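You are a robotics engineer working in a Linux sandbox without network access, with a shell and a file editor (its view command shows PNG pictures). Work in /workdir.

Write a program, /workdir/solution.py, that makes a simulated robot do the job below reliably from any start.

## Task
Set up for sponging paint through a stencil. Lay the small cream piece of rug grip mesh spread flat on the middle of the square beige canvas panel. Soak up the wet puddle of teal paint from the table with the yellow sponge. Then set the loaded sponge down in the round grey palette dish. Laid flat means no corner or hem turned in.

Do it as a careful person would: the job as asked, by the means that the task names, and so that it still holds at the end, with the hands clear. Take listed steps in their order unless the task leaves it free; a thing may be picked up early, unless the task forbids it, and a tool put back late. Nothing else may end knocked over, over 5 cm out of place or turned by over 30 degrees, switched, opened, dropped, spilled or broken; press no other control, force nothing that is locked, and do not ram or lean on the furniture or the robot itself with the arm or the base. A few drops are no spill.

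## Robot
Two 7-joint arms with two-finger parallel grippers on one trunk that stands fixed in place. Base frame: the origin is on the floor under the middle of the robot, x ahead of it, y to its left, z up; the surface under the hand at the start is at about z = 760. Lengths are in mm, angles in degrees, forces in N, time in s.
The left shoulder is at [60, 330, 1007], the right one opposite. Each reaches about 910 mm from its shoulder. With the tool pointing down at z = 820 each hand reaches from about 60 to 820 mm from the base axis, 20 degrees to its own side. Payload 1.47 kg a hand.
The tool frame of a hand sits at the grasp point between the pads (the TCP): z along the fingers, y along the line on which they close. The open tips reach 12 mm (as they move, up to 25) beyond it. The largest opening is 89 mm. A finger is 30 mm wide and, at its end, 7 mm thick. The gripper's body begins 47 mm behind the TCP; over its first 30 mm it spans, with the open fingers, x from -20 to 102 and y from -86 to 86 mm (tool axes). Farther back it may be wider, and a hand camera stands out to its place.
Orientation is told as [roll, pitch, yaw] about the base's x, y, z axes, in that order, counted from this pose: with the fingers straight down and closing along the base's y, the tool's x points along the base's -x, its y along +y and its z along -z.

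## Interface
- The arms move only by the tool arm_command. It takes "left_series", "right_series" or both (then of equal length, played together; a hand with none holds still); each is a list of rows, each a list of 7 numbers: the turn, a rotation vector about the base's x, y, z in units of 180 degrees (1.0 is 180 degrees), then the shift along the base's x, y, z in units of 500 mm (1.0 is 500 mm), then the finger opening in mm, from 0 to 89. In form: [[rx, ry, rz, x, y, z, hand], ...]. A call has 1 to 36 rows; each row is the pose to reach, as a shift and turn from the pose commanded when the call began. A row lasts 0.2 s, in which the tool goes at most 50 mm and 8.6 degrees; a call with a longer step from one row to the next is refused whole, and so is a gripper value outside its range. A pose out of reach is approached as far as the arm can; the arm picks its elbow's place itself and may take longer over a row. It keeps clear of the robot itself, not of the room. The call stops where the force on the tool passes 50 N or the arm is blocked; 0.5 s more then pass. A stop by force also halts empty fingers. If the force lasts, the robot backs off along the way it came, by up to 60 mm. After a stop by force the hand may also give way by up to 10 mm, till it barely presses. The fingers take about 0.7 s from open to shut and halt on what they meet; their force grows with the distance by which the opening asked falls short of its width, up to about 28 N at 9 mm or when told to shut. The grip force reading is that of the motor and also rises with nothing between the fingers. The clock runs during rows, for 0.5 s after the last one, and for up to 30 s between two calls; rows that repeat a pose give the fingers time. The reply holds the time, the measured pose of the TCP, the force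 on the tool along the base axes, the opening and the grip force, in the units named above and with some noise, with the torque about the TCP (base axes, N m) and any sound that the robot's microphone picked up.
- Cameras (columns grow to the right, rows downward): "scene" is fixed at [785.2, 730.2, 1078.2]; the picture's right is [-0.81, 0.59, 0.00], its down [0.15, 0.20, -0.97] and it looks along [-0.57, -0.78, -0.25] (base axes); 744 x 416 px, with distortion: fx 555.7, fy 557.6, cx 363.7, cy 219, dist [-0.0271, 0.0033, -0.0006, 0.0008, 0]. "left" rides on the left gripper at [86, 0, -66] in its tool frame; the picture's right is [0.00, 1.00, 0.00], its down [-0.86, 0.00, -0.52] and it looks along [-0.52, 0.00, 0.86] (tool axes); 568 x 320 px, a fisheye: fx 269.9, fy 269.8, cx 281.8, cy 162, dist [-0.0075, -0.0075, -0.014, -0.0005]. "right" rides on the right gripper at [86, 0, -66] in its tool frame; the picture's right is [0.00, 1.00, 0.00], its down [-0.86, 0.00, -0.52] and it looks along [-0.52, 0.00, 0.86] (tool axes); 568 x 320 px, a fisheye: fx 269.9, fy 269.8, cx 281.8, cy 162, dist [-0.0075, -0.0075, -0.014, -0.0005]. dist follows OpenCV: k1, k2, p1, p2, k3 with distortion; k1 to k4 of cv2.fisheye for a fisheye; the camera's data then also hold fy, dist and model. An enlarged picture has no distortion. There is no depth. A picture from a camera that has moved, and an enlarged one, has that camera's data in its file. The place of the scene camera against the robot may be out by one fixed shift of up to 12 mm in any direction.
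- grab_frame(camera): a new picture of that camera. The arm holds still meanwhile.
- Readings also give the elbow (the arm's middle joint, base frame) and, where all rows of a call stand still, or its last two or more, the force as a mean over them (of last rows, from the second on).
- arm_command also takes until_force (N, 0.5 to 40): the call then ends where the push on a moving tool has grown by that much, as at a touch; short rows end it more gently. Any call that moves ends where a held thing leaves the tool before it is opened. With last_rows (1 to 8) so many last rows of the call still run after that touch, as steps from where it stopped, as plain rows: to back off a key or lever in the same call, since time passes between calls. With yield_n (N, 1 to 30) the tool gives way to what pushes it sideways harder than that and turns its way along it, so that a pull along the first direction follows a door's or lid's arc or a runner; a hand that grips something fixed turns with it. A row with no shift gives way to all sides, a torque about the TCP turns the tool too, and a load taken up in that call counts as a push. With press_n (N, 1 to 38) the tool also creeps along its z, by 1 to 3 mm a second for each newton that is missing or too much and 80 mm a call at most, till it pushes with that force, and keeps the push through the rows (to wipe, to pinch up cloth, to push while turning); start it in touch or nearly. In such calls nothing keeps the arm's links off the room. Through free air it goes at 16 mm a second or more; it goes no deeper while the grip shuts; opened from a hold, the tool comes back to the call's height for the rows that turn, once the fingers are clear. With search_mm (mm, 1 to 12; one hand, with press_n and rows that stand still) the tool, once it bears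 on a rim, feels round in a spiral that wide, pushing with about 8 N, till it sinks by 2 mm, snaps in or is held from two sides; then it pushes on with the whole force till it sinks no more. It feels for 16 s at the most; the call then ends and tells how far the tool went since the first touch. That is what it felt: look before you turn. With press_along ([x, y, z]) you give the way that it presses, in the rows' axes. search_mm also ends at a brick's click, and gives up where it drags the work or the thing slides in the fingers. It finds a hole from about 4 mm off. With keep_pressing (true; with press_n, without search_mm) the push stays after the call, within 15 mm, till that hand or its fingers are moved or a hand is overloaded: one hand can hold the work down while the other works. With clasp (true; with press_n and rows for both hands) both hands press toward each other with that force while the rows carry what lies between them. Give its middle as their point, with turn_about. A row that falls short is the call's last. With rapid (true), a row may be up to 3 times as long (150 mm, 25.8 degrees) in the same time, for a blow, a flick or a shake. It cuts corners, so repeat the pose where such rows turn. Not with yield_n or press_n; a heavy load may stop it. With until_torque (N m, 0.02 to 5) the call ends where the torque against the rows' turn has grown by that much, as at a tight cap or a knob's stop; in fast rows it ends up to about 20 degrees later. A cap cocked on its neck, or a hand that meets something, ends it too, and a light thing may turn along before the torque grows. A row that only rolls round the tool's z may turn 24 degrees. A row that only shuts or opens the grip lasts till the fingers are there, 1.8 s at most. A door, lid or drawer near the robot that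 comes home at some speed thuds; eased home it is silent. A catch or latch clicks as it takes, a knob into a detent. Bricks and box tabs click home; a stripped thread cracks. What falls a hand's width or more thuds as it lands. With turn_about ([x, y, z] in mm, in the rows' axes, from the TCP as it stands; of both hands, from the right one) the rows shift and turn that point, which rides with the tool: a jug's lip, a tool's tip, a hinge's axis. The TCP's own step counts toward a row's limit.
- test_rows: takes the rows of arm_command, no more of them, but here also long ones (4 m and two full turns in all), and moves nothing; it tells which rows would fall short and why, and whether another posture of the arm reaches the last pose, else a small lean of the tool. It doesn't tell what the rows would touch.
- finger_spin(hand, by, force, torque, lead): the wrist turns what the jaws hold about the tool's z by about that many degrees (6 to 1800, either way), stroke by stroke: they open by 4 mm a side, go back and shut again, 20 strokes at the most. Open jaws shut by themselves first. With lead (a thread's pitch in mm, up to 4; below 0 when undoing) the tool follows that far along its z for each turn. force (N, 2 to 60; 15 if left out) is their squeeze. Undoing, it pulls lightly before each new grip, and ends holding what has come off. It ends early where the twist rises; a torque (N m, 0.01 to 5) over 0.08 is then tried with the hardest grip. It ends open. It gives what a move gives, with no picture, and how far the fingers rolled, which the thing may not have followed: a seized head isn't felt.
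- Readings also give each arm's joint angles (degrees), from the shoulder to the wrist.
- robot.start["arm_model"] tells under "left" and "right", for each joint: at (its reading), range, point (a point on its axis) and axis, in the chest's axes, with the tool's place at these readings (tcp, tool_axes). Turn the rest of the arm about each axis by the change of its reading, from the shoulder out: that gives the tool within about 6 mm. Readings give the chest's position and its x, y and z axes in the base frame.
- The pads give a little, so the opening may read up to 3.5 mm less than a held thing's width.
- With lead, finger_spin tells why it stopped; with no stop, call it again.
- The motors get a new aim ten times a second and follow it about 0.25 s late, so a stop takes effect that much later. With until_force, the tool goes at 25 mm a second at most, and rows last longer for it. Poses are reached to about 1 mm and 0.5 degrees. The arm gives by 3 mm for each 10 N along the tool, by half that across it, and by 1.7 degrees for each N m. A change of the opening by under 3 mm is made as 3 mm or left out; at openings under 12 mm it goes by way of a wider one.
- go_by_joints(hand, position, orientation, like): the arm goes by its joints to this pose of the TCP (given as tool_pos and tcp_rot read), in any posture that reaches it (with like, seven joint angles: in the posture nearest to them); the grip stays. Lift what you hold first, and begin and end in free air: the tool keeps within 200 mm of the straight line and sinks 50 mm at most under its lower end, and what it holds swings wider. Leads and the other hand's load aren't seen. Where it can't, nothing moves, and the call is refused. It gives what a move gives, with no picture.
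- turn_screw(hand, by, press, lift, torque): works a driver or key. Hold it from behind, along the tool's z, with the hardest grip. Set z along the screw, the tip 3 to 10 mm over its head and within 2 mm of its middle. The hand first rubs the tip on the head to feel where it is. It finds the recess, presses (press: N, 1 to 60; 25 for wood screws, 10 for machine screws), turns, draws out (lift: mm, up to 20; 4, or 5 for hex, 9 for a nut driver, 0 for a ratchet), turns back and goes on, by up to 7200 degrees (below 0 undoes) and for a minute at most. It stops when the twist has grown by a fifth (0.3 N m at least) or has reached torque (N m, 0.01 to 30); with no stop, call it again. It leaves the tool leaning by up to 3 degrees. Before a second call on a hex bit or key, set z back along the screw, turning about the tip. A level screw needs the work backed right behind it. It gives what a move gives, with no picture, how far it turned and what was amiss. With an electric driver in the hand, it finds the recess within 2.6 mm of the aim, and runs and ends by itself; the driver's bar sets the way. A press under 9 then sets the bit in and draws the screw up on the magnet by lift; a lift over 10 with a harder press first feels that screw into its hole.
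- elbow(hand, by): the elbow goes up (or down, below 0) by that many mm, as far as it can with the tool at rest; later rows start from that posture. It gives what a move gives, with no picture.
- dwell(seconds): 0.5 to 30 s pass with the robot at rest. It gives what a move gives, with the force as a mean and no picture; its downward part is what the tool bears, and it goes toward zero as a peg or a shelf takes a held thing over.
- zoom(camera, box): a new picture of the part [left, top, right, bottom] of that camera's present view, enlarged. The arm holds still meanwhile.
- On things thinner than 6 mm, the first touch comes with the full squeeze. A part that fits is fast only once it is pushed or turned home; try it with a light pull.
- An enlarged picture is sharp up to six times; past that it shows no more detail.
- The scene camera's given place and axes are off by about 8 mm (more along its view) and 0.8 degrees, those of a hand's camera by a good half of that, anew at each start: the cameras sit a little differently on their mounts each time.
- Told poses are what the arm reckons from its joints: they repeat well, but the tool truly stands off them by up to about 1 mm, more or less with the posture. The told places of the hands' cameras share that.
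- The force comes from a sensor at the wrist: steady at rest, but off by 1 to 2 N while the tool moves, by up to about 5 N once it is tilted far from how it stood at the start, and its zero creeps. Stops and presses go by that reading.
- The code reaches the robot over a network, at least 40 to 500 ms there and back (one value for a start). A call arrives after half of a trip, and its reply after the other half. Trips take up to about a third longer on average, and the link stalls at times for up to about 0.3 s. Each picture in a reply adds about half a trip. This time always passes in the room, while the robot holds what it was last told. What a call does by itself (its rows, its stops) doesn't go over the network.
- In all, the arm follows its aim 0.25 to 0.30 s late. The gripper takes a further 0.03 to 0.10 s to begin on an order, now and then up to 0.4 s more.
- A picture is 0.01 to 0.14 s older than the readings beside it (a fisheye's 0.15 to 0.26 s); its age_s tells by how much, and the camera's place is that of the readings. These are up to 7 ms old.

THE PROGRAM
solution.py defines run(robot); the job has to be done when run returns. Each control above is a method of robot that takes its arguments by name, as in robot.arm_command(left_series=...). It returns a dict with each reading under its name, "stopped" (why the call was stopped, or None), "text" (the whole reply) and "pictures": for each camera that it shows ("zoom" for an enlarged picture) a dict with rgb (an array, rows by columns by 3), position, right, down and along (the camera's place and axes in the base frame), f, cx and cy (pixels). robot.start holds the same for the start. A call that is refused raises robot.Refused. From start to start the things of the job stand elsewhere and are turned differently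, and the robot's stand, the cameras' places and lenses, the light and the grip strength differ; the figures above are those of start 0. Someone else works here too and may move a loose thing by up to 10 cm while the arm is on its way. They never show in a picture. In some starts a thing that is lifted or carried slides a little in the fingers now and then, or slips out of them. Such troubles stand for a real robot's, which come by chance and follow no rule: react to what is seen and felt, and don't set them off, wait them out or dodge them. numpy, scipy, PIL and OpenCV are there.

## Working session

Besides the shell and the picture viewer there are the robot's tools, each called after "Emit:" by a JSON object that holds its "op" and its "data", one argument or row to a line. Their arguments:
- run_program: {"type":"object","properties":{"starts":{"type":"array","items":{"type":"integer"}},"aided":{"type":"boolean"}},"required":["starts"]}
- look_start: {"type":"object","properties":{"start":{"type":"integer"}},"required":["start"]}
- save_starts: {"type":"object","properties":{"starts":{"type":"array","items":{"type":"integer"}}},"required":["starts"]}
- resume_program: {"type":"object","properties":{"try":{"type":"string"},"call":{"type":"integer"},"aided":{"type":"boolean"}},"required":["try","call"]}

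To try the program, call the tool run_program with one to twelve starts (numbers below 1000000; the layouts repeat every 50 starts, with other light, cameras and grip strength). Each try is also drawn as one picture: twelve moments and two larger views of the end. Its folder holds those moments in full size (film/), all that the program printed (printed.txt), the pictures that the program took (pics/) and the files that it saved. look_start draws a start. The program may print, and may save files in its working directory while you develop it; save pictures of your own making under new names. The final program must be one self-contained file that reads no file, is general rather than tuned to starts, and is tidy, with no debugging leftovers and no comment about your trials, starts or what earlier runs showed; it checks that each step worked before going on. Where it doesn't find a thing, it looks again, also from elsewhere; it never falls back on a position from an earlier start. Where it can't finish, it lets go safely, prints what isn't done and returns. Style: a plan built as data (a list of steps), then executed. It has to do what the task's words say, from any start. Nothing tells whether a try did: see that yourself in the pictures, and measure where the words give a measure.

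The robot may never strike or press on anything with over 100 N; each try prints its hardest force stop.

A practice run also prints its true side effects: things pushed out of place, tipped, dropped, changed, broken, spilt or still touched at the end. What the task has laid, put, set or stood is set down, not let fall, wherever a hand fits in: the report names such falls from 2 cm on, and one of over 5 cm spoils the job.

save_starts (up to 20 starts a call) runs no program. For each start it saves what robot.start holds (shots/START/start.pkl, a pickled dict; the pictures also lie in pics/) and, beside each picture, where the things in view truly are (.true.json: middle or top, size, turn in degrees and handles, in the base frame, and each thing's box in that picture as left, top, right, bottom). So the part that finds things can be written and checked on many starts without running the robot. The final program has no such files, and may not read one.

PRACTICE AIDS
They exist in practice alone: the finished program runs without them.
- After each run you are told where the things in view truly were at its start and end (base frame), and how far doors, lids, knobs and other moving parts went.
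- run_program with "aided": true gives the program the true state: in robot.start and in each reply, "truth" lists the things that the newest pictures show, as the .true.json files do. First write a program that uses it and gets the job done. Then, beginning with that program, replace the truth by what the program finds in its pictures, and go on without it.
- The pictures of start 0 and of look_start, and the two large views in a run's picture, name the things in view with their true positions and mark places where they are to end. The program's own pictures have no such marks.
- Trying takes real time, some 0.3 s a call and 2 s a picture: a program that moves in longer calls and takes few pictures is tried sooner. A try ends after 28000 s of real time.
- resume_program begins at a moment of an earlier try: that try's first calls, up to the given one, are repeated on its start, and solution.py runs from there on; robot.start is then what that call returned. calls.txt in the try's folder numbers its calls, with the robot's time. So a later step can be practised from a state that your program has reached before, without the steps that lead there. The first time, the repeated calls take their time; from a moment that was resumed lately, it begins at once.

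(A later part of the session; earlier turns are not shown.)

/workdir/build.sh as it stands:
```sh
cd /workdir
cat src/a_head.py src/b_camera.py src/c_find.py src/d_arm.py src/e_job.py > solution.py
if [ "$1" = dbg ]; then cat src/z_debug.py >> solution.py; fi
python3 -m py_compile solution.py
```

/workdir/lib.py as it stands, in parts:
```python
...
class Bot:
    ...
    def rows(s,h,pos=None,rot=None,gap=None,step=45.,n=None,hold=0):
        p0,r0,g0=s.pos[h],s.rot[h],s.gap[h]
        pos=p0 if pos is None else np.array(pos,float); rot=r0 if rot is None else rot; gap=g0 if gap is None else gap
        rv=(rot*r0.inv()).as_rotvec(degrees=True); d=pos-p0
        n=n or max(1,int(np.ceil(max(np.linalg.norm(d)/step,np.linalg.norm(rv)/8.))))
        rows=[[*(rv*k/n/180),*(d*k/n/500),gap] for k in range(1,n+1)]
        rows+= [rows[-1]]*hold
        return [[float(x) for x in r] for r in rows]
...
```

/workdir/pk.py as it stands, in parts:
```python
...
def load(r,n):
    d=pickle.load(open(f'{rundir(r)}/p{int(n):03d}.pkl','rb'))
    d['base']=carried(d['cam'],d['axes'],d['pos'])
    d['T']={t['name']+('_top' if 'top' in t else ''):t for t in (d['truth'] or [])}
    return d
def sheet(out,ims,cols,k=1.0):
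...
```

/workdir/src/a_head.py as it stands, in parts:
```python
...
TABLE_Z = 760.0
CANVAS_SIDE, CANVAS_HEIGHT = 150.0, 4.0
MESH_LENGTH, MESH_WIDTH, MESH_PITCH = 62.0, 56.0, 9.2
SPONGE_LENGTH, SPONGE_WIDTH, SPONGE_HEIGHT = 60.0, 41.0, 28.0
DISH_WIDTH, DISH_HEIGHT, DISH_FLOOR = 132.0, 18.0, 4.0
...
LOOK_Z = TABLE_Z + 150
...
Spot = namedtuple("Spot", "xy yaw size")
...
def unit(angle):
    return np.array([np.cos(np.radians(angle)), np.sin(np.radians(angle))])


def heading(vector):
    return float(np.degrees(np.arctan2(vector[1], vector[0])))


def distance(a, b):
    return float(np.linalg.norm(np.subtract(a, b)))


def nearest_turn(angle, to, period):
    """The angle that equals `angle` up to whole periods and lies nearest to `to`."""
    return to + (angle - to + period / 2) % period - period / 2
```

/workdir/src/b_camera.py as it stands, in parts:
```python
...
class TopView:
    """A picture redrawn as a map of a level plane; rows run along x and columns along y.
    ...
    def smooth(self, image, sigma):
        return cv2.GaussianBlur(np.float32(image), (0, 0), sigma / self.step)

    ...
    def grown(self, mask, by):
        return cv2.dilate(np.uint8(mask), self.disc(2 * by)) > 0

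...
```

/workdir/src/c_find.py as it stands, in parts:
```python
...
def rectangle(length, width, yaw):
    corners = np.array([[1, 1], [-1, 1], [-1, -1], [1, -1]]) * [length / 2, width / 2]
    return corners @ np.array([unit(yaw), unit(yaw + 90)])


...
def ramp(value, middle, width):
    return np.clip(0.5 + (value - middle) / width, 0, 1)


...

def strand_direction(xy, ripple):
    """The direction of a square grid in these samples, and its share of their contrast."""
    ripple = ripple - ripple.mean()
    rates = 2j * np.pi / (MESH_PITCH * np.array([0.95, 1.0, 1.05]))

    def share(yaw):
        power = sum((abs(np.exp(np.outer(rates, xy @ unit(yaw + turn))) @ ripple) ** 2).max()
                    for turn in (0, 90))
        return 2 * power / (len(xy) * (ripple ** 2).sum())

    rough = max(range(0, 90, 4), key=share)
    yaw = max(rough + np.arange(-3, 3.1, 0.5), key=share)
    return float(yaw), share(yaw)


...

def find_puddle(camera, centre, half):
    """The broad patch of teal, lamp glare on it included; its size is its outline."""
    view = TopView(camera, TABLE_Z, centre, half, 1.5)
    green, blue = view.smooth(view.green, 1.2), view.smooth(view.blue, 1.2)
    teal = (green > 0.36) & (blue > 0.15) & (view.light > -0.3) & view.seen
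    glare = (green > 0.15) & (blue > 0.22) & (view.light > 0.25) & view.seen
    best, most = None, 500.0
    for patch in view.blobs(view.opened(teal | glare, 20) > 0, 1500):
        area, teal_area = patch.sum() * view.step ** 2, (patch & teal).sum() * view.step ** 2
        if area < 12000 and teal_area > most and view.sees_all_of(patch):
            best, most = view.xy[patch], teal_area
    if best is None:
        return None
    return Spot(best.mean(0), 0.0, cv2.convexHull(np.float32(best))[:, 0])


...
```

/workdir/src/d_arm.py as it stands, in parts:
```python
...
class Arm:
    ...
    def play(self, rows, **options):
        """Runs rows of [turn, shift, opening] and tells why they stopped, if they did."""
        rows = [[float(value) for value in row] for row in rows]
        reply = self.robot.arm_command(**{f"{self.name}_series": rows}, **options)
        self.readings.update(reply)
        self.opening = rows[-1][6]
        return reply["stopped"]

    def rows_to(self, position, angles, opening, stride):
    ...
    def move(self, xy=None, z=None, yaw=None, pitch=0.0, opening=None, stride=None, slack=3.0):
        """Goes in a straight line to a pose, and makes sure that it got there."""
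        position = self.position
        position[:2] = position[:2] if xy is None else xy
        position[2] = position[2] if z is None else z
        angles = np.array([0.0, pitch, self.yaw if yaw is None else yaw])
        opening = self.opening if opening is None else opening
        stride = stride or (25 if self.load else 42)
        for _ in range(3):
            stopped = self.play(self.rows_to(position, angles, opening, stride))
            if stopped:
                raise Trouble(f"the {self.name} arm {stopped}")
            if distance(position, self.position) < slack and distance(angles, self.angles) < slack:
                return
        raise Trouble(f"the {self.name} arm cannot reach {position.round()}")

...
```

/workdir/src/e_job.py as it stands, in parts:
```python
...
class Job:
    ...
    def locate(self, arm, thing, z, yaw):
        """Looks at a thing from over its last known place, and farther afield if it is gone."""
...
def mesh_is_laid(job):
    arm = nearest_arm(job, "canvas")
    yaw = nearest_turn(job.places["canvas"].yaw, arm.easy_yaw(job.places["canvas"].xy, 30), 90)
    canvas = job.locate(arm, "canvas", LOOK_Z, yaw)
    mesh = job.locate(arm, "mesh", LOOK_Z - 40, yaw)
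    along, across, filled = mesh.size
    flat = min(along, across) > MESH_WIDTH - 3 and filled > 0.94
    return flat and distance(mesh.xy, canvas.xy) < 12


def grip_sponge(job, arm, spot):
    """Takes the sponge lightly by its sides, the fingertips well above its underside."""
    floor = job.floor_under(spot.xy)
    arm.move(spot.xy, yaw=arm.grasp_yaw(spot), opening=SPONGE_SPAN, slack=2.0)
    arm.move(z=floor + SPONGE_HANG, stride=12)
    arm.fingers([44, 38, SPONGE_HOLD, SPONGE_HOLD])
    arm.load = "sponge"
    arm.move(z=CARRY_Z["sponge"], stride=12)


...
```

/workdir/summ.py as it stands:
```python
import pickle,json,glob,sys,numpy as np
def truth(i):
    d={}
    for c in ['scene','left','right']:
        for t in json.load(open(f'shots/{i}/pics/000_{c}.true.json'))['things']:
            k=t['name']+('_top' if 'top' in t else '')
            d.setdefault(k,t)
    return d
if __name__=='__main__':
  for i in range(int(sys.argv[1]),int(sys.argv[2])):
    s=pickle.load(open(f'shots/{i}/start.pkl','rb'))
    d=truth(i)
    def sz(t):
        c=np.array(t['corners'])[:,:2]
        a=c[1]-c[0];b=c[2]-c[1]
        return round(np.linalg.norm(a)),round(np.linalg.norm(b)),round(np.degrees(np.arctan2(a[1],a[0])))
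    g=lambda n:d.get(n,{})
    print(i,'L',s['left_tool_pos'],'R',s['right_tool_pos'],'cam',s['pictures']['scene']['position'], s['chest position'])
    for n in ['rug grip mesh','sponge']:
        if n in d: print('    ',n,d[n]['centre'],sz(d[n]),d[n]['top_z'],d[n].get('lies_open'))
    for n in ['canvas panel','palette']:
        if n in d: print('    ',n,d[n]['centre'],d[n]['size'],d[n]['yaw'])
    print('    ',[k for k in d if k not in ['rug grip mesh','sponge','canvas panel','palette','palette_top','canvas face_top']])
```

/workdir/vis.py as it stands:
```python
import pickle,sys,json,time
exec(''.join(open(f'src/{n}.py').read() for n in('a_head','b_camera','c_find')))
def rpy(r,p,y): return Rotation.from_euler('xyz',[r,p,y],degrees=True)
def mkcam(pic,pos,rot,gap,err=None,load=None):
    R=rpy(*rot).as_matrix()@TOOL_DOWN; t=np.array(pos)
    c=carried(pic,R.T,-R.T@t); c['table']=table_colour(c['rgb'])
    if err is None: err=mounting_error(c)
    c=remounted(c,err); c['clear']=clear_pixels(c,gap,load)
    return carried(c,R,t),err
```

View /workdir/v/t.png

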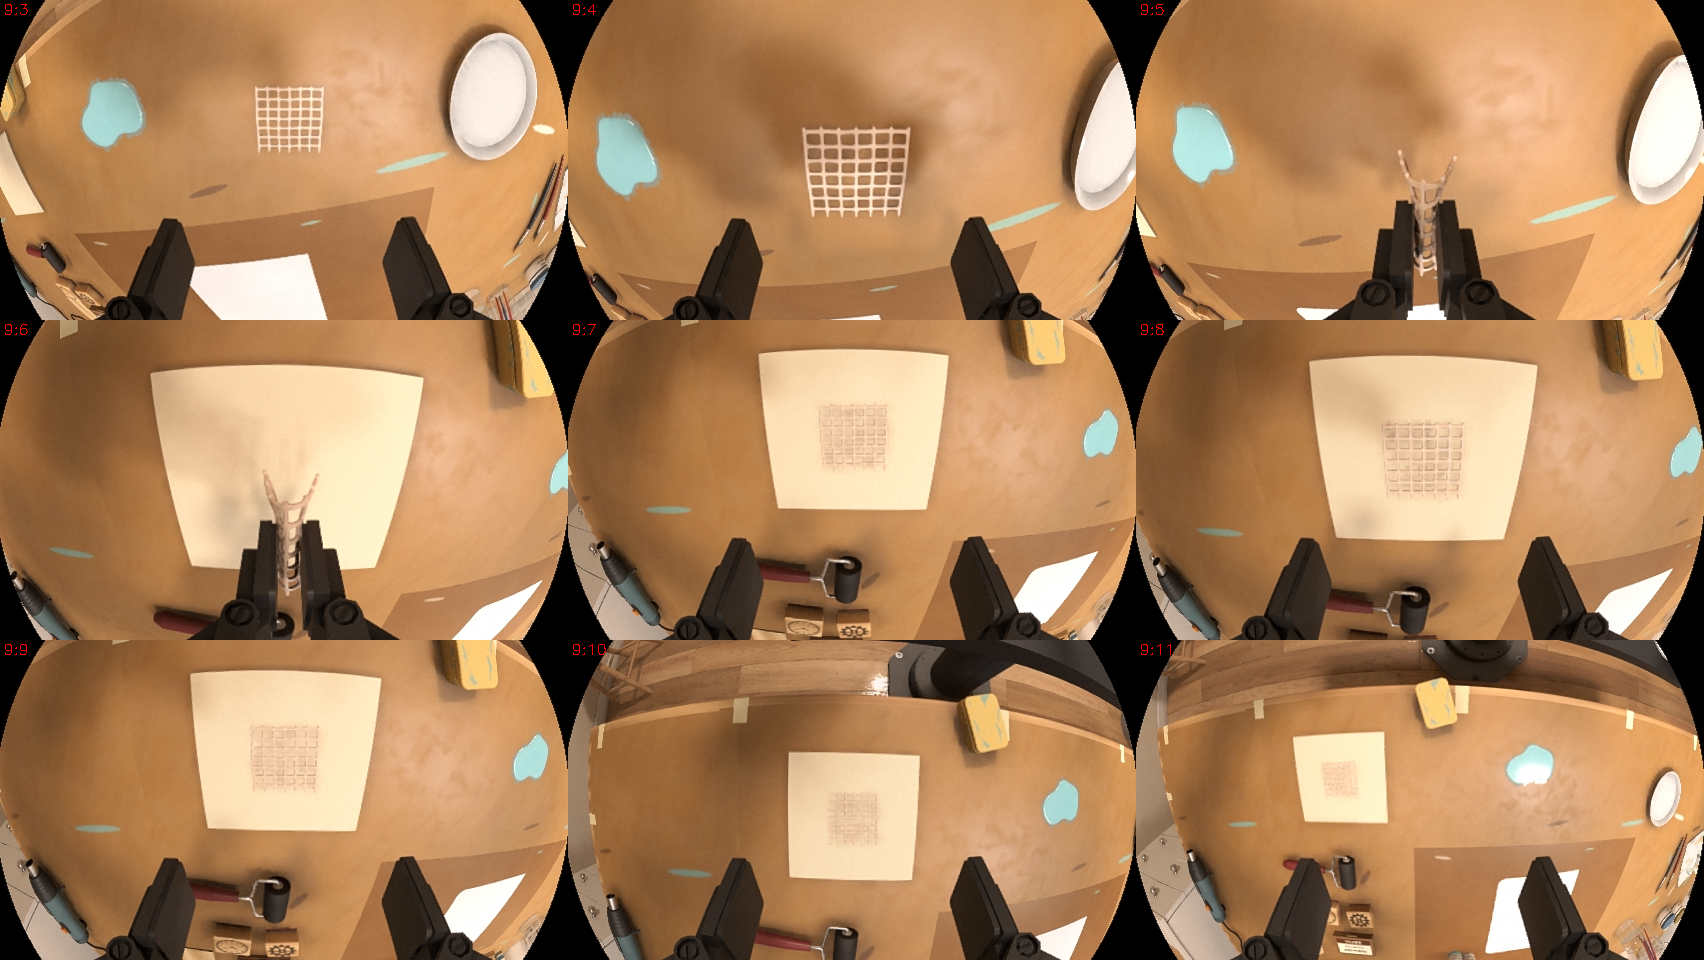

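```bash
cd /workdir && cat > q1.py <<'E'
exec(open('pk.py').read().split("if __name__")[0])
ims=[]
for n in (8,9,10,11):
    d=load(9,n); v=TopView(d['base'],765.5,[425,-360],85,0.5)
    for im,s in((v.light,0.2),(v.green,0.12),(v.blue,0.12)):
        m=np.median(im[100:240,60:100]); ims.append(np.uint8(np.clip(128+(im-m)/s*128,0,255)))
        print(n,m,np.median(im[130:210,130:210])-m)
sheet('v/t.png',ims,6,0.8)
E
python3 q1.py
```

```text
8 0.32933703 -0.1028955
8 0.15353389 -0.040354393
8 0.13879706 0.008433476
9 0.35075462 -0.100453734
9 0.16261855 -0.04879579
9 0.14357422 0.0042865425
10 0.31324947 -0.08768794
10 0.15461567 -0.038936898
10 0.13830884 0.010217592
11 0.39616275 -0.10113382
11 0.20631632 -0.08826718
11 0.14431027 0.0057136714
```

View /workdir/v/t.png

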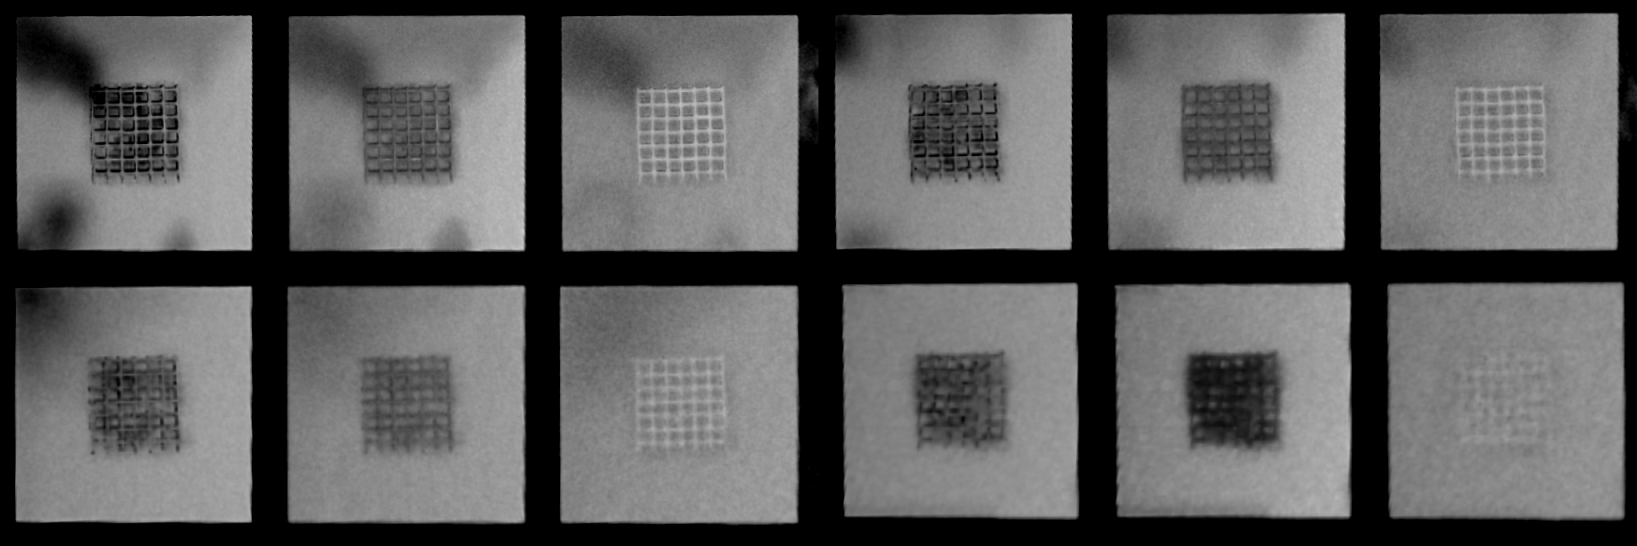

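```bash
cd /workdir && cp -r src src_v1 && python3 - <<'E'
s=open('src/c_find.py').read()
a=s.index('def strand_direction'); b=s.index('def find_puddle')
new='''def ripple(view, image):
    """What is as fine as the mesh's strands in an image."""
    return view.smooth(image, 0.9) - view.smooth(image, 3.0)


def mesh_pattern(view, yaw):
    """The ripple of the flat mesh, its loose strand ends toward the yaw, and where it counts."""
    radius = int(0.8 * MESH_LENGTH / view.step)
    offsets = (np.moveaxis(np.indices((2 * radius + 1,) * 2), 0, -1) - radius) * view.step
    along, across = offsets @ unit(yaw), offsets @ unit(yaw + 90)
    half = MESH_WIDTH / 2 + 0.5

    def strands(coordinate):
        return ramp(-abs(nearest_turn(coordinate, 0, MESH_PITCH)), -1.0, view.step)

    grid = np.maximum(strands(along) * (along < half), strands(across) * (along < MESH_LENGTH - half))
    grid *= (along > -half) & (abs(across) < half)
    window = np.maximum(abs(along), abs(across)) < half + 7
    return ripple(view, grid) * window, np.float32(window)


def match_mesh(view, yaws):
    """The best match of the flat mesh: how good it is, its place and yaw, and the ripple matched.

    The strands are lighter than the table, and pinker than both table and canvas.
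    """
    best = None
    usable = ~view.grown(~view.seen, 3)
    for image in (view.light, view.blue - view.green):
        seen = ripple(view, image) * usable
        for yaw in yaws:
            pattern, window = mesh_pattern(view, yaw)
            energy = np.maximum(cv2.filter2D(seen ** 2, -1, window, borderType=cv2.BORDER_CONSTANT), 1e-3)
            scores = cv2.filter2D(seen, -1, np.float32(pattern), borderType=cv2.BORDER_CONSTANT)
            scores /= np.sqrt(energy) * np.linalg.norm(pattern)
            cell = np.unravel_index(scores.argmax(), scores.shape)
            if best is None or scores[cell] > best[0]:
                best = scores[cell], view.xy[cell], float(yaw), seen
    return best


def weakest_hem(view, seen, xy, yaw):
    """How plainly the least plain half of an outer strand shows, against the usual strand."""
    half = MESH_PITCH * round(MESH_WIDTH / MESH_PITCH) / 2

    def strength(turn, offset, way):
        points = xy + offset * unit(yaw + turn) + np.outer(way * np.linspace(half / 3, half, 20), unit(yaw + turn + 90))
        return ndimage.map_coordinates(seen, ((points - view.origin) / view.step).T, order=1).mean()

    sides = list(product((0, 90, 180, 270), (-1, 1)))
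    usual = np.median([strength(turn, offset, way) for turn, way in sides for offset in (half / 3, half * 2 / 3, half)])
    return min(max(strength(turn, half + slack, way) for slack in (-1, 0, 1)) for turn, way in sides) / usual


def find_mesh(camera, centre, half, floor=TABLE_Z):
    """The mesh's size tells how well its hems lie where a flat mesh has them (about 1 if so)."""
    _, xy, yaw, _ = match_mesh(TopView(camera, floor + 1.5, centre, half, 1.5), range(0, 90, 5))
    view = TopView(camera, floor + 1.5, xy, 55, 0.5)
    _, _, yaw, _ = match_mesh(view, yaw + np.arange(-3, 4))
    match, xy, yaw, seen = match_mesh(view, yaw + np.arange(0, 360, 90))
    return Spot(xy, yaw, (match, weakest_hem(view, seen, xy, yaw))) if match > 0.0 else None


'''
open('src/c_find.py','w').write(s[:a]+new+s[b:])
E
cat > q2.py <<'E'
exec(open('pk.py').read().split("if __name__")[0])
for n in list(range(1,16))+[20,25,30]:
    d=load(9,n); t0=time.time(); T=d['T'].get('rug grip mesh')
    c=d['base']; far=d['pos'][2]>1000
    r=find_mesh(c,np.array([460,c['position'][1]]) if far else d['pos'][:2],np.array([270,440]) if far else 140, 764 if n>6 else 760)
    print(n,d['pos'],d['load'],r.xy,r.yaw,np.array(r.size),T and T['centre'],f'{time.time()-t0:.1f}')
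E
python3 q2.py
cat > t2.py <<'E'
exec(open('vis.py').read())
from summ import truth
np.set_printoptions(precision=2,suppress=True,linewidth=200)
for i in range(int(sys.argv[1]),int(sys.argv[2])):
    s=pickle.load(open(f'shots/{i}/start.pkl','rb')); d=truth(i); m=np.array(d['rug grip mesh']['centre'][:2]); out=f'{i:2d}'
    for h in('left','right'):
        c,err=mkcam(s['pictures'][h],s[h+'_tool_pos'],s[h+'_tcp_rot'],89)
        r=find_mesh(c,np.array([460,s[h+'_tool_pos'][1]]),np.array([260,480]))
        e=r.xy-m
        out+=f' | {h[0]} {e[0]:4.0f},{e[1]:4.0f} {nearest_turn(r.yaw+11,0,360):4.0f} m{r.size[0]:.2f} h{r.size[1]:.2f} d{distance(c["position"][:2],m):.0f}'
    print(out)
E
nproc; for a in 0 10 20 30; do python3 t2.py $a $((a+10)) > v/o$a.txt & done; wait; cat v/o0.txt v/o10.txt v/o20.txt v/o30.txt
```

```text
1 [ 374.6  230.5 1085.5] None [445.   117.86] 349.0 [0.73 0.96] [445.0, 120.0, 761.0] 0.9
2 [ 374.8 -229.9 1084.9] None [441.   121.76] 348.0 [0.66 0.96] [445.0, 120.0, 761.0] 0.9
3 [448.4 117.3 910.1] None [446.9 119.8] 349.0 [0.79 0.69] [445.0, 120.0, 761.0] 0.4
4 [450.  119.1 822.7] None [446.  119.1] 349.0 [0.77 0.55] [445.0, 120.0, 761.0] 0.4
5 [448.9 121.  836.4] mesh [575.9 237. ] -1.0 [0.28 -inf] [447.0, 122.0, 807.0] 0.4
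6 [ 421.7 -359.3  837.1] mesh [ 379.2 -407.8] 91.0 [ 0.29 -0.1 ] [420.0, -359.0, 809.0] 0.3
7 [ 425.4 -358.8  910.5] None [ 420.9 -360.3] 2.0 [0.64 1.06] [423.0, -359.0, 765.0] 0.3
8 [ 425.  -360.3  869.6] None [ 422.  -360.8] 1.0 [0.61 0.69] [423.0, -359.0, 765.0] 0.3
9 [ 423.1 -358.6  909.8] None [ 421.1 -360.1] 1.0 [0.67 0.92] [423.0, -359.0, 765.0] 0.3
10 [ 423.5 -360.3  970.7] None [ 420.  -361.3] 1.0 [0.65 0.95] [423.0, -359.0, 765.0] 0.3
11 [ 373.7 -229.3 1084.8] None [ 418.5  -356.24] 2.0 [0.5  1.29] [423.0, -359.0, 765.0] 0.9
12 [ 375.1  228.9 1084.7] None [265.5  -41.04] 90.0 [ 0.3  -0.41] [423.0, -359.0, 765.0] 0.9
13 [ 400.6  420.4 1060. ] None [199.    22.45] 87.0 [0.22 0.  ] [423.0, -359.0, 765.0] 0.9
14 [ 399.7 -420.9 1059.9] None [ 419.5  -361.24] 1.0 [0.5  0.83] [423.0, -359.0, 765.0] 0.9
15 [ 469.8  -89.7 1040.8] None [ 420.   -360.04] 2.0 [0.53 0.66] [423.0, -359.0, 765.0] 0.8
20 [ 422.7 -359.   910.6] None [ 421.7 -358. ] 1.0 [0.65 0.96] [423.0, -359.0, 765.0] 0.3
25 [ 399.1 -421.4 1059.3] None [ 419.   -360.34] 2.0 [0.62 0.69] [423.0, -359.0, 765.0] 0.8
30 [ 422.7 -356.8  910.4] None [ 421.7 -358.3] 2.0 [0.65 1.09] [423.0, -359.0, 765.0] 0.3
2
 0 | l    0,  -1   -1 m0.71 h0.82 d95 | r   20, -10   91 m0.35 h0.00 d476
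 1 | l   -6,  -3   -1 m0.65 h1.00 d201 | r    2,   1   89 m0.60 h1.11 d445
 2 | l   -1,  -1    0 m0.72 h1.03 d51 | r    2,  -2    0 m0.64 h0.73 d341
 3 | l   -0,  -1    0 m0.70 h0.96 d129 | r  -10,   2   90 m0.58 h0.97 d398
 4 | l   -4,  -2   -1 m0.70 h1.05 d69 | r   -2,   2    0 m0.66 h0.97 d390
 5 | l   -0,  -1    0 m0.69 h1.12 d222 | r   16, -10   -1 m0.46 h0.15 d378
 6 | l   -2,   1    0 m0.68 h0.99 d171 | r   -3,  -3    0 m0.60 h1.02 d416
 7 | l   -1,   1    0 m0.70 h1.03 d110 | r   -2,   0   90 m0.56 h0.83 d371
 8 | l    0,  -1    0 m0.69 h0.84 d192 | r   -2,  -6   89 m0.53 h1.20 d409
 9 | l   -3,  -1    0 m0.69 h0.86 d226 | r   -0,  -2    0 m0.64 h1.01 d358
10 | l   -0,  -1    0 m0.70 h0.88 d121 | r   -3,   3    0 m0.67 h1.04 d407
11 | l   -2,  -1    0 m0.68 h0.86 d158 | r    0,  -2   90 m0.57 h0.88 d353
12 | l   -3,  -0    0 m0.70 h1.01 d120 | r   -2,   2   -1 m0.62 h0.99 d424
13 | l   -2,  -1   -1 m0.68 h0.82 d117 | r   -2,  -1    0 m0.64 h1.32 d332
14 | l   -2,  -0    0 m0.69 h0.82 d136 | r   -2,  -2   -1 m0.61 h1.25 d385
15 | l   -7,  -1    0 m0.66 h0.99 d163 | r   -0,  -1   -1 m0.58 h1.25 d422
16 | l   -2,  -1   -1 m0.69 h1.15 d158 | r   -2,   2    0 m0.64 h0.93 d402
17 | l   -2,   1    0 m0.69 h1.10 d88 | r   -4,  -3    0 m0.60 h1.13 d373
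18 | l    0,  -1    0 m0.71 h1.11 d96 | r    2,  -5   90 m0.53 h0.96 d361
19 | l   -4,  -0   -1 m0.68 h1.20 d175 | r    1,  -5   -1 m0.59 h1.16 d311
20 | l   -2,   1    0 m0.68 h0.92 d154 | r    0,  -1    0 m0.64 h1.19 d359
21 | l   -2,  -3    0 m0.69 h0.93 d150 | r   -2,  -4    0 m0.59 h1.16 d392
22 | l   -2,  -2   -1 m0.70 h1.09 d121 | r   -0,  -2   -1 m0.64 h1.23 d311
23 | l    2,  -1    0 m0.73 h1.19 d153 | r   -4,  -2    0 m0.59 h1.01 d331
24 | l   -1,  -0    0 m0.70 h0.98 d145 | r   -4,  -6    0 m0.55 h1.25 d387
25 | l    0,  -0    0 m0.70 h0.76 d67 | r    3,  -6   -1 m0.55 h1.15 d382
26 | l   -0,  -3    0 m0.69 h1.03 d160 | r   15,   0   -2 m0.29 hnan d402
27 | l   -2,  -2   -1 m0.70 h1.14 d184 | r   -3,  -4    0 m0.57 h1.16 d360
28 | l   -3,  -0    0 m0.69 h0.93 d97 | r   15,  -5  -90 m0.48 h-0.08 d436
29 | l   -0,  -3    0 m0.69 h1.34 d217 | r   -1,  -1    0 m0.61 h1.05 d436
30 | l   -3,  -0    0 m0.68 h1.15 d157 | r   -4,  -4    0 m0.58 h1.19 d405
31 | l   -2,  -3    0 m0.71 h0.89 d98 | r   -4,  -2   90 m0.56 h1.01 d344
32 | l    0,  -1    0 m0.71 h0.84 d213 | r   16, -10   89 m0.47 h0.07 d424
33 | l   -2,  -0   -1 m0.69 h0.92 d155 | r    2,  -1    0 m0.58 h0.91 d451
34 | l   -2,  -1    0 m0.70 h0.96 d113 | r   -4,  -3   -1 m0.60 h0.99 d371
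35 | l   -4,   1    0 m0.67 h1.02 d161 | r   -6,   2    0 m0.62 h0.98 d377
36 | l   -3,  -2   -1 m0.67 h1.10 d155 | r   -3,   2   90 m0.57 h0.63 d432
37 | l    0,  -2    0 m0.72 h0.79 d83 | r   -4,  -5    0 m0.57 h1.29 d353
38 | l   -2,  -0   -1 m0.70 h0.89 d116 | r   -6,  -4   89 m0.50 h0.96 d403
39 | l   -3,  -0    0 m0.68 h1.06 d175 | r   -2,  -3    0 m0.60 h1.05 d341<string>:347: RuntimeWarning: divide by zero encountered in scalar divide
<string>:347: RuntimeWarning: invalid value encountered in scalar divide
```

```bash
cd /workdir && cat > q3.py <<'E'
exec(open('pk.py').read().split("if __name__")[0])
for n in (3,4,7,8,9,10):
    d=load(9,n); c=d['base']; fl=764 if n>6 else 760
    r=find_mesh(c,d['pos'][:2],140,fl)
    v=TopView(c,fl+1.5,r.xy,55,0.25)
    im=ripple(v,v.light if n<6 else v.blue-v.green)
    for turn in(0,90):
        o=np.arange(-40,40,0.1); w=np.linspace(-26,26,80)
        P=r.xy+o[:,None,None]*unit(r.yaw+turn)+w[None,:,None]*unit(r.yaw+turn+90)
        pr=ndimage.map_coordinates(im,np.moveaxis((P-v.origin)/v.step,-1,0),order=1).mean(1)
        pk,_=signal.find_peaks(pr,height=0.3*pr.max(),distance=50)
        print(n,turn,o[pk],(pr[pk]/pr.max()).round(1))
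E
python3 q3.py
```

```text
3 0 [-26.4 -17.7  -8.9  -0.3   8.4  17.1  25.8] [1.  0.9 0.9 0.9 0.9 0.9 0.8]
3 90 [-27.  -18.   -9.    0.    9.   18.   27.1] [1.  0.9 0.9 0.9 0.9 0.9 0.9]
4 0 [-26.4 -17.6  -9.   -0.2   8.3  17.   25.6] [1.  0.9 0.8 0.8 0.8 0.8 0.7]
4 90 [-27.1 -18.1  -9.1  -0.1   9.   18.   27. ] [1.  0.9 0.9 0.9 1.  0.9 1. ]
7 0 [-25.6 -17.1  -8.5   0.    8.5  17.1  25.5] [1.  0.8 0.8 0.7 0.7 0.7 0.9]
7 90 [-26.3 -17.8  -8.8   0.1   9.   18.   26.5] [1.  0.8 0.7 0.7 0.7 0.7 0.9]
8 0 [-25.9 -17.3  -8.8  -0.3   8.3  16.6  25.1] [1.  0.8 0.7 0.7 0.7 0.7 0.8]
8 90 [-26.3 -17.7  -8.7   0.1   8.9  17.7  26.5] [1.  0.7 0.7 0.6 0.7 0.6 1. ]
9 0 [-25.9 -17.3  -8.7  -0.2   8.4  16.9  25.4] [1.  0.7 0.8 0.7 0.7 0.7 0.8]
9 90 [-26.6 -17.9  -8.8  -0.1   8.8  17.8  26.4] [1.  0.7 0.6 0.7 0.8 0.7 1. ]
10 0 [-25.5 -17.   -8.3   0.1   8.7  17.2  25.8] [1.  0.8 0.8 0.9 0.9 0.9 0.7]
10 90 [-26.2 -17.7  -8.9   0.2   9.   18.2  26.6] [0.8 0.8 0.8 0.7 0.8 0.7 1. ]
```

```bash
cd /workdir && python3 - <<'E'
s=open('src/c_find.py').read()
a=s.index('def ripple'); b=s.index('def find_puddle')
new='''def ripple(view, image):
    """What is as fine as the mesh's strands in an image."""
    return view.smooth(image, 0.9) - view.smooth(image, 3.0)


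def mesh_pattern(view, yaw):
    """The ripple of the flat mesh, its loose strand ends toward the yaw, and where it counts."""
    radius = int(2 * MESH_HALF.max() / view.step)
    offsets = (np.moveaxis(np.indices((2 * radius + 1,) * 2), 0, -1) - radius) * view.step
    local = offsets @ frame(yaw).T
    strands = ramp(-abs(nearest_turn(local, 0, MESH_PITCH)), -1.0, view.step)
    beyond = (abs(local) - MESH_HALF).max(-1)
    beyond_ends = (abs(local - [MESH_ENDS, 0]) - MESH_HALF).max(-1)
    grid = np.maximum(strands.max(-1) * (beyond < 1.5), strands[..., 1] * (beyond_ends < 1.5))
    window = np.float32(beyond < 9)
    return ripple(view, grid) * window, window


def match_mesh(view, yaws):
    """The best match of the flat mesh: how good it is, its place and yaw, and the ripple matched.

    The strands are lighter than the table, and pinker than both table and canvas.
    """
    best = None
    for image in (view.light, view.blue - view.green):
        shown = ripple(view, image) * ~view.grown(~view.seen, 3)
        for yaw in yaws:
            pattern, window = mesh_pattern(view, yaw)
            energy = cv2.filter2D(shown ** 2, -1, window, borderType=cv2.BORDER_CONSTANT)
            scores = cv2.filter2D(shown, -1, pattern, borderType=cv2.BORDER_CONSTANT)
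            scores /= np.sqrt(np.maximum(energy, 1e-3)) * np.linalg.norm(pattern)
            cell = np.unravel_index(scores.argmax(), scores.shape)
            if best is None or scores[cell] > best[0]:
                best = scores[cell], view.xy[cell], float(yaw), shown
    return best


def weakest_hem(view, shown, xy, yaw):
    """How plainly the mesh's edge shows where it shows least, as a share of the usual."""
    run = np.linspace(0.2, 1.0, 20)
    edges = [np.c_[np.ones(20), run], np.c_[run, np.ones(20)]]
    strengths = []
    for edge, corner in product(edges, product((-1, 1), repeat=2)):
        sizes = np.array([0.96, 0.98, 1.0, 1.02, 1.04])[:, None, None]
        points = xy + (edge * corner * MESH_HALF * sizes) @ frame(yaw)
        cells = np.moveaxis((points - view.origin) / view.step, -1, 0)
        strengths.append(ndimage.map_coordinates(shown, cells, order=1).mean(1).max())
    return min(strengths) / max(np.median(strengths), 1e-6)


def find_mesh(camera, centre, half, floor=TABLE_Z):
    """The spot's size tells how fully the mesh is spread: near 1 if flat, near 0 if turned in."""
    _, xy, yaw, _ = match_mesh(TopView(camera, floor + 1.5, centre, half, 1.5), range(0, 90, 5))
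    view = TopView(camera, floor + 1.5, xy, 55, 0.5)
    _, _, yaw, _ = match_mesh(view, yaw + np.arange(-3, 4))
    match, xy, yaw, shown = match_mesh(view, yaw + np.arange(0, 360, 90))
    return Spot(xy, yaw, (match, weakest_hem(view, shown, xy, yaw))) if match > 0.0 else None


'''
s=s[:a]+new+s[b:]
s=s.replace("return corners @ np.array([unit(yaw), unit(yaw + 90)])","return corners @ frame(yaw)")
open('src/c_find.py','w').write(s)
s=open('src/a_head.py').read()
s=s.replace("MESH_LENGTH, MESH_WIDTH, MESH_PITCH = 62.0, 56.0, 9.2\n","""MESH_PITCH = np.array([8.6, 8.95])  # of the strands, along the mesh and across it
MESH_HALF = 3 * MESH_PITCH
MESH_ENDS = 4.0  # how far loose strand ends stand out at one edge
""")
s=s.replace('''def heading(vector)''','''def frame(yaw):
    return np.array([unit(yaw), unit(yaw + 90)])


def heading(vector)''')
open('src/a_head.py','w').write(s)
E
python3 q2.py;  for a in 0 20; do python3 t2.py $a $((a+20)) > v/o$a.txt & done; wait; cat v/o0.txt v/o20.txt | awk '{print}' | cut -c1-90 | paste - - 
```

```text
1 [ 374.6  230.5 1085.5] None [445.   117.86] 349.0 [0.88 0.87] [445.0, 120.0, 761.0] 1.1
2 [ 374.8 -229.9 1084.9] None [441.   121.76] 348.0 [0.85 0.85] [445.0, 120.0, 761.0] 1.0
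3 [448.4 117.3 910.1] None [446.4 119.8] 349.0 [0.95 0.88] [445.0, 120.0, 761.0] 0.5
4 [450.  119.1 822.7] None [445.5 119.1] 349.0 [0.94 0.84] [445.0, 120.0, 761.0] 0.5
5 [448.9 121.  836.4] mesh [573.9 237.5] 0.0 [ 0.29 -0.12] [447.0, 122.0, 807.0] 0.5
6 [ 421.7 -359.3  837.1] mesh [ 378.7 -409.3] 90.0 [ 0.31 -0.02] [420.0, -359.0, 809.0] 0.5
7 [ 425.4 -358.8  910.5] None [ 420.9 -360.3] 2.0 [0.89 0.92] [423.0, -359.0, 765.0] 0.5
8 [ 425.  -360.3  869.6] None [ 421.5 -360.8] 1.0 [0.88 0.93] [423.0, -359.0, 765.0] 0.5
9 [ 423.1 -358.6  909.8] None [ 421.1 -360.1] 1.0 [0.89 0.89] [423.0, -359.0, 765.0] 0.5
10 [ 423.5 -360.3  970.7] None [ 420.  -361.3] 1.0 [0.85 0.85] [423.0, -359.0, 765.0] 0.5
11 [ 373.7 -229.3 1084.8] None [ 418.   -356.24] 2.0 [0.7  0.83] [423.0, -359.0, 765.0] 1.1
12 [ 375.1  228.9 1084.7] None [257.   263.46] 270.0 [ 0.3  -0.62] [423.0, -359.0, 765.0] 1.1
13 [ 400.6  420.4 1060. ] None [310.   476.95] -1.0 [ 0.25 -0.03] [423.0, -359.0, 765.0] 1.0
14 [ 399.7 -420.9 1059.9] None [ 419.   -361.24] 1.0 [0.65 0.5 ] [423.0, -359.0, 765.0] 1.1
15 [ 469.8  -89.7 1040.8] None [ 420.   -360.04] 2.0 [0.65 0.41] [423.0, -359.0, 765.0] 1.1
20 [ 422.7 -359.   910.6] None [ 421.7 -358. ] 1.0 [0.87 0.77] [423.0, -359.0, 765.0] 0.6
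25 [ 399.1 -421.4 1059.3] None [ 419.   -360.34] 1.0 [0.78 0.8 ] [423.0, -359.0, 765.0] 1.1
30 [ 422.7 -356.8  910.4] None [ 421.7 -358.3] 2.0 [0.88 0.8 ] [423.0, -359.0, 765.0] 0.6
 0 | l    0,  -1   -1 m0.92 h0.93 d95 | r   10,  -9    2 m0.38 h0.00 d476	 1 | l   -6,  -3   -1 m0.85 h0.82 d201 | r    2,   1   -1 m0.79 h0.52 d445
 2 | l   -1,  -1   -1 m0.93 h0.89 d51 | r    1,  -2    0 m0.89 h0.83 d341	 3 | l   -0,  -1    0 m0.87 h0.73 d129 | r  -10,   2    0 m0.73 h0.48 d398
 4 | l   -4,  -2   -1 m0.91 h0.84 d69 | r   -2,   2    0 m0.84 h0.57 d390	 5 | l   -0,  -1    0 m0.86 h0.89 d222 | r   -2,  -6   -1 m0.69 h0.50 d378
 6 | l   -3,   1    0 m0.90 h0.93 d171 | r   -3,  -3    0 m0.83 h0.68 d416	 7 | l   -1,   1    0 m0.92 h0.97 d110 | r   -3,   0    0 m0.73 h0.37 d371
 8 | l    0,  -1    0 m0.87 h0.94 d192 | r   -2,  -6   -1 m0.74 h0.65 d409	 9 | l   -3,  -1    0 m0.85 h0.79 d226 | r   -0,  -2    0 m0.86 h0.74 d358
10 | l   -0,  -1    0 m0.90 h0.73 d121 | r   -3,   3    0 m0.85 h0.67 d407	11 | l   -2,  -1    0 m0.89 h0.80 d158 | r    0,  -2    0 m0.76 h0.47 d353
12 | l   -3,  -0    0 m0.91 h0.90 d120 | r   -2,   1    0 m0.81 h0.61 d424	13 | l   -2,  -0   -1 m0.92 h0.94 d117 | r   -2,  -1    0 m0.86 h0.78 d332
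14 | l   -2,  -0    0 m0.91 h0.96 d136 | r   -2,  -2   -1 m0.79 h0.79 d385	15 | l   -7,  -1    0 m0.88 h0.85 d163 | r   -0,  -1   -1 m0.80 h0.62 d422
16 | l   -2,  -1   -1 m0.89 h0.88 d158 | r   -2,   2    0 m0.82 h0.60 d402	17 | l   -2,   1    0 m0.90 h0.88 d88 | r   -4,  -3    0 m0.86 h0.73 d373
18 | l    0,  -1    0 m0.90 h0.73 d96 | r    2,  -5    0 m0.76 h0.51 d361	19 | l   -4,  -0   -1 m0.85 h0.87 d175 | r    1,  -5    0 m0.87 h0.76 d311
20 | l   -2,   1    0 m0.91 h0.92 d154 | r    0,  -1    0 m0.84 h0.73 d359	21 | l   -2,  -3   -1 m0.90 h0.94 d150 | r   -2,  -4    0 m0.83 h0.61 d392
22 | l   -2,  -2   -1 m0.90 h0.96 d121 | r   -0,  -2   -1 m0.85 h0.80 d311	23 | l    2,  -1    0 m0.91 h0.90 d153 | r   -4,  -2    0 m0.80 h0.63 d331
24 | l   -1,   0    0 m0.89 h0.86 d145 | r   -4,  -6    0 m0.82 h0.69 d387	25 | l   -0,  -0    0 m0.92 h0.90 d67 | r    3,  -6   -1 m0.85 h0.76 d382
26 | l   -0,  -3    0 m0.87 h0.96 d160 | r    7,   2   -2 m0.30 h0.00 d402	27 | l   -2,  -2    0 m0.85 h0.93 d184 | r   -3,  -4    0 m0.82 h0.64 d360
28 | l   -3,  -0    0 m0.92 h0.88 d97 | r   -2,  -2    1 m0.54 h0.00 d436	29 | l   -0,  -3    0 m0.84 h0.90 d217 | r   -1,  -1    0 m0.81 h0.58 d436
30 | l   -3,  -0    0 m0.89 h0.86 d157 | r   -4,  -4    0 m0.80 h0.59 d405	31 | l   -2,  -3    0 m0.93 h0.85 d98 | r   -4,  -2    0 m0.73 h0.58 d344
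32 | l    0,  -1    0 m0.88 h0.84 d213 | r   -2,  -6   -1 m0.69 h0.42 d424	33 | l   -2,  -0   -1 m0.87 h0.87 d155 | r    2,  -1    0 m0.78 h0.45 d451
34 | l   -2,  -1    0 m0.90 h0.95 d113 | r   -4,  -3   -1 m0.84 h0.60 d371	35 | l   -4,   1    0 m0.87 h0.87 d161 | r   -6,   2    0 m0.82 h0.62 d377
36 | l   -3,  -2   -1 m0.87 h0.79 d155 | r   -3,   1    0 m0.68 h0.32 d432	37 | l    0,  -2   -1 m0.93 h0.91 d83 | r   -4,  -5   -1 m0.78 h0.66 d353
38 | l   -2,  -0   -1 m0.86 h0.89 d116 | r   -6,  -4   -1 m0.67 h0.35 d403	39 | l   -3,  -0   -1 m0.88 h0.92 d175 | r   -2,  -3    0 m0.83 h0.62 d341
```

```bash
cd /workdir && python3 - <<'E'
s=open('src/c_find.py').read()
s=s.replace("return Spot(xy, yaw, (match, weakest_hem(view, shown, xy, yaw))) if match > 0.0 else None","return Spot(xy, yaw, weakest_hem(view, shown, xy, yaw)) if match > 0.42 else None")
open('src/c_find.py','w').write(s)
s=open('src/e_job.py').read()
a=s.index('    canvas = job.locate(arm, "canvas", LOOK_Z, yaw)'); b=s.index('def grip_sponge')
s=s[:a]+'''    canvas = job.locate(arm, "canvas", LOOK_Z, yaw)
    mesh = job.locate(arm, "mesh", LOOK_Z, yaw)
    return mesh.size > 0.45 and distance(mesh.xy, canvas.xy) < 12


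'''+s[b:]
open('src/e_job.py','w').write(s)
s=open('src/d_arm.py').read()
s=s.replace('''            stopped = self.play(self.rows_to(position, angles, opening, stride))
''','''            rows = self.rows_to(position, angles, opening, stride)
            stopped = self.play(rows + rows[-1:] * (2 if slack < 3 else 0))
''').replace("1, 36))","1, 34))")
open('src/d_arm.py','w').write(s)
E
sh build.sh dbg
```

```text
(no output)
```

Emit:
{"op": "run_program", "data": {
  "starts": [0],
  "aided": true
}}

```text
start 0: the program ran to its end; ended at 369 s after 278 calls; force stops 0; side effects: none; picture: runs/010_start0/film.png
truly, at the start (base frame, mm): rug grip mesh middle [445.0, 120.0, 761.0], its own corners [[422.0, 153.0, 761.0], [411.0, 98.0, 761.0], [472.0, 86.0, 761.0], [483.0, 141.0, 761.0]], 100% lying open; canvas face top [425.0, -360.0, 764.0], turned -90.0 degrees; sponge middle [307.0, -209.0, 774.0]; palette top [450.0, 328.0, 764.0], turned 55.0 degrees; brayer roller middle [600.0, -365.0, 775.0], turned to 0.3 degrees (shut 0.0, open 360.0); canvas panel middle [425.0, -360.0, 762.0], turned -90.0 degrees; brayer middle [595.0, -431.0, 771.0], turned 86.0 degrees; gear stamp middle [715.0, -355.0, 773.0], turned -86.0 degrees; clock stamp middle [710.0, -430.0, 773.0], turned -97.0 degrees; palette middle [450.0, 328.0, 769.0], turned 55.0 degrees; sepia ink pad lid middle [824.0, -385.0, 776.0], turned to -0.0 degrees (shut 0.0, open 170.0); sepia ink pad middle [827.0, -385.0, 767.0], turned -90.0 degrees; journal page middle [749.0, 18.0, 761.0], its own corners [[620.0, 109.0, 761.0], [631.0, -73.0, 761.0], [873.0, -63.0, 761.0], [870.0, 119.0, 761.0]], 100% lying open; craft mat middle [753.0, 10.0, 760.0], its own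 corners [[550.0, 262.0, 760.0], [550.0, -242.0, 760.0], [956.0, -242.0, 760.0], [956.0, 262.0, 760.0]], 100% lying open; plywood tag middle [845.0, -515.0, 761.0], turned -93.0 degrees
truly, at the end (base frame, mm): rug grip mesh middle [421.0, -359.0, 765.0], its own corners [[393.0, -331.0, 765.0], [392.0, -386.0, 765.0], [455.0, -387.0, 765.0], [455.0, -331.0, 765.0]], 100% lying open; canvas face top [425.0, -360.0, 764.0], turned -90.0 degrees; sponge middle [465.0, 113.0, 774.0]; palette top [450.0, 328.0, 764.0], turned 55.0 degrees; canvas panel middle [425.0, -360.0, 762.0], turned -90.0 degrees; palette middle [450.0, 328.0, 769.0], turned 55.0 degrees; brayer middle [595.0, -431.0, 771.0], turned 86.0 degrees; brayer roller middle [600.0, -365.0, 775.0], turned to 0.3 degrees (shut 0.0, open 360.0)
truly, parts that move: brayer roller turns from 0 (shut) to 360 (open) degrees: 0.3 at the start, 0.3 to 0.3 on the way, 0.3 at the end; sepia ink pad lid turns from 0 (shut) to 170 (open) degrees: -0 at the start, -0 to -0 on the way, -0 at the end; teal paint flip lid turns from 0 (shut) to 160 (open) degrees: -0 at the start, -0 to -0 on the way, -0 at the end
n1  [450.5, 324.1, 832.0] [0.1, -0.4, 28.8] F[-0.2, 0.1, -0.1] gap 32.8 gf 4.0 
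   PIC 90 left sponge rel [ 2.  -0.3 25. ]
   HOLDS sponge True
   SPOT dish None 
   339.7 l n2  [450.0, 324.2, 870.9] [-0.2, 0.0, 28.8] F[0.1, 0.0, -0.1] gap 32.8 gf 4.3 
   341.1 l n4  [450.3, 324.0, 892.1] [0.1, 25.3, 29.1] F[0.0, 0.2, 0.2] gap 32.8 gf 4.7 
   PIC 91 left sponge rel [ 2.1  0.2 25.4]
   HOLDS sponge True
   SPOT dish None 
   342.4 r n2  [374.7, -229.5, 1085.4] [0.2, 9.3, 0.3] F[0.0, -0.2, 0.4] gap 88.4 gf 0.1 
   PIC 92 right 
   345.1 l n10  [375.1, 229.3, 1085.1] [0.0, 8.8, 0.0] F[0.0, 0.0, 0.0] gap 32.8 gf 4.2 
   PIC 93 left sponge rel [ 2.3 -0.3 24.7]
   HOLDS sponge True
   SPOT dish None 
   SPOT dish None 
   346.8 r n5  [329.5, -430.9, 1060.2] [0.2, -0.2, -35.2] F[-0.3, -0.3, 0.4] gap 88.4 gf 0.1 
   349.0 l n8  [400.0, 420.9, 1059.5] [-0.3, 14.9, 0.0] F[-0.2, -0.2, 0.2] gap 32.8 gf 4.1 
   PIC 94 left sponge rel [ 1.7  0.2 24.8]
   HOLDS sponge True
   350.9 l n6  [329.8, 429.4, 1060.9] [0.4, 0.0, 35.3] F[-0.1, 0.4, -0.2] gap 32.8 gf 3.9 
   351.9 r n6  [350.5, -426.2, 1060.3] [-0.2, 4.0, -25.7] F[0.0, 0.1, 0.3] gap 88.4 gf 0.0 
   352.6 r n4  [352.6, -425.0, 1060.2] [-0.7, 4.1, -25.3] F[0.0, 0.1, 0.4] gap 88.4 gf 0.0 
   353.4 r n4  [354.3, -423.5, 1060.1] [-0.6, 4.6, -24.8] F[0.1, 0.0, 0.4] gap 88.4 gf 0.0 
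setback: set the sponge down in the dish: the right arm cannot reach [ 400. -420. 1060.]
   PIC 95 left sponge rel [ 2.   0.8 24.9]
   HOLDS sponge True
   357.6 l n17  [465.7, 113.7, 831.5] [0.3, 0.1, 12.2] F[-0.3, 0.0, -0.1] gap 32.8 gf 3.9 
   358.7 l n3  [466.2, 113.8, 811.0] [-0.5, 0.1, 12.2] F[-0.2, 0.0, 0.1] gap 32.8 gf 3.8 
   360.9 l n11 {'until_force': 1.5} [466.5, 113.4, 798.5] [-0.2, -0.3, 12.1] F[-0.1, -0.1, 1.3] gap 33.1 gf 4.6 stopped in row 8 (left hand): the force on the tool changed by as much as was asked; the commanded pose now lies on the row's line, as far along as the tool got
   362.9 l n4  [466.4, 113.5, 798.2] [-0.2, -0.3, 12.2] F[-0.2, -0.1, 0.2] gap 58.0 gf 0.0 
   364.2 l n4  [466.2, 113.5, 850.3] [0.2, 0.0, 12.2] F[0.1, 0.1, -0.3] gap 58.0 gf 0.0 
   365.2 r n2  [329.9, -429.7, 1059.3] [0.1, -0.2, -35.5] F[0.0, 0.1, 0.3] gap 88.4 gf 0.1 
   366.1 l n1  [466.0, 113.6, 870.3] [-0.2, 0.3, 12.2] F[0.2, 0.0, 0.1] gap 58.0 gf 0.0 
   368.9 l n10  [329.3, 429.8, 1060.1] [0.1, -0.2, 35.3] F[0.1, -0.1, 0.0] gap 88.8 gf 0.1 
not done: pick up the sponge; soak up the puddle; set the sponge down in the dish; clear the hands
```

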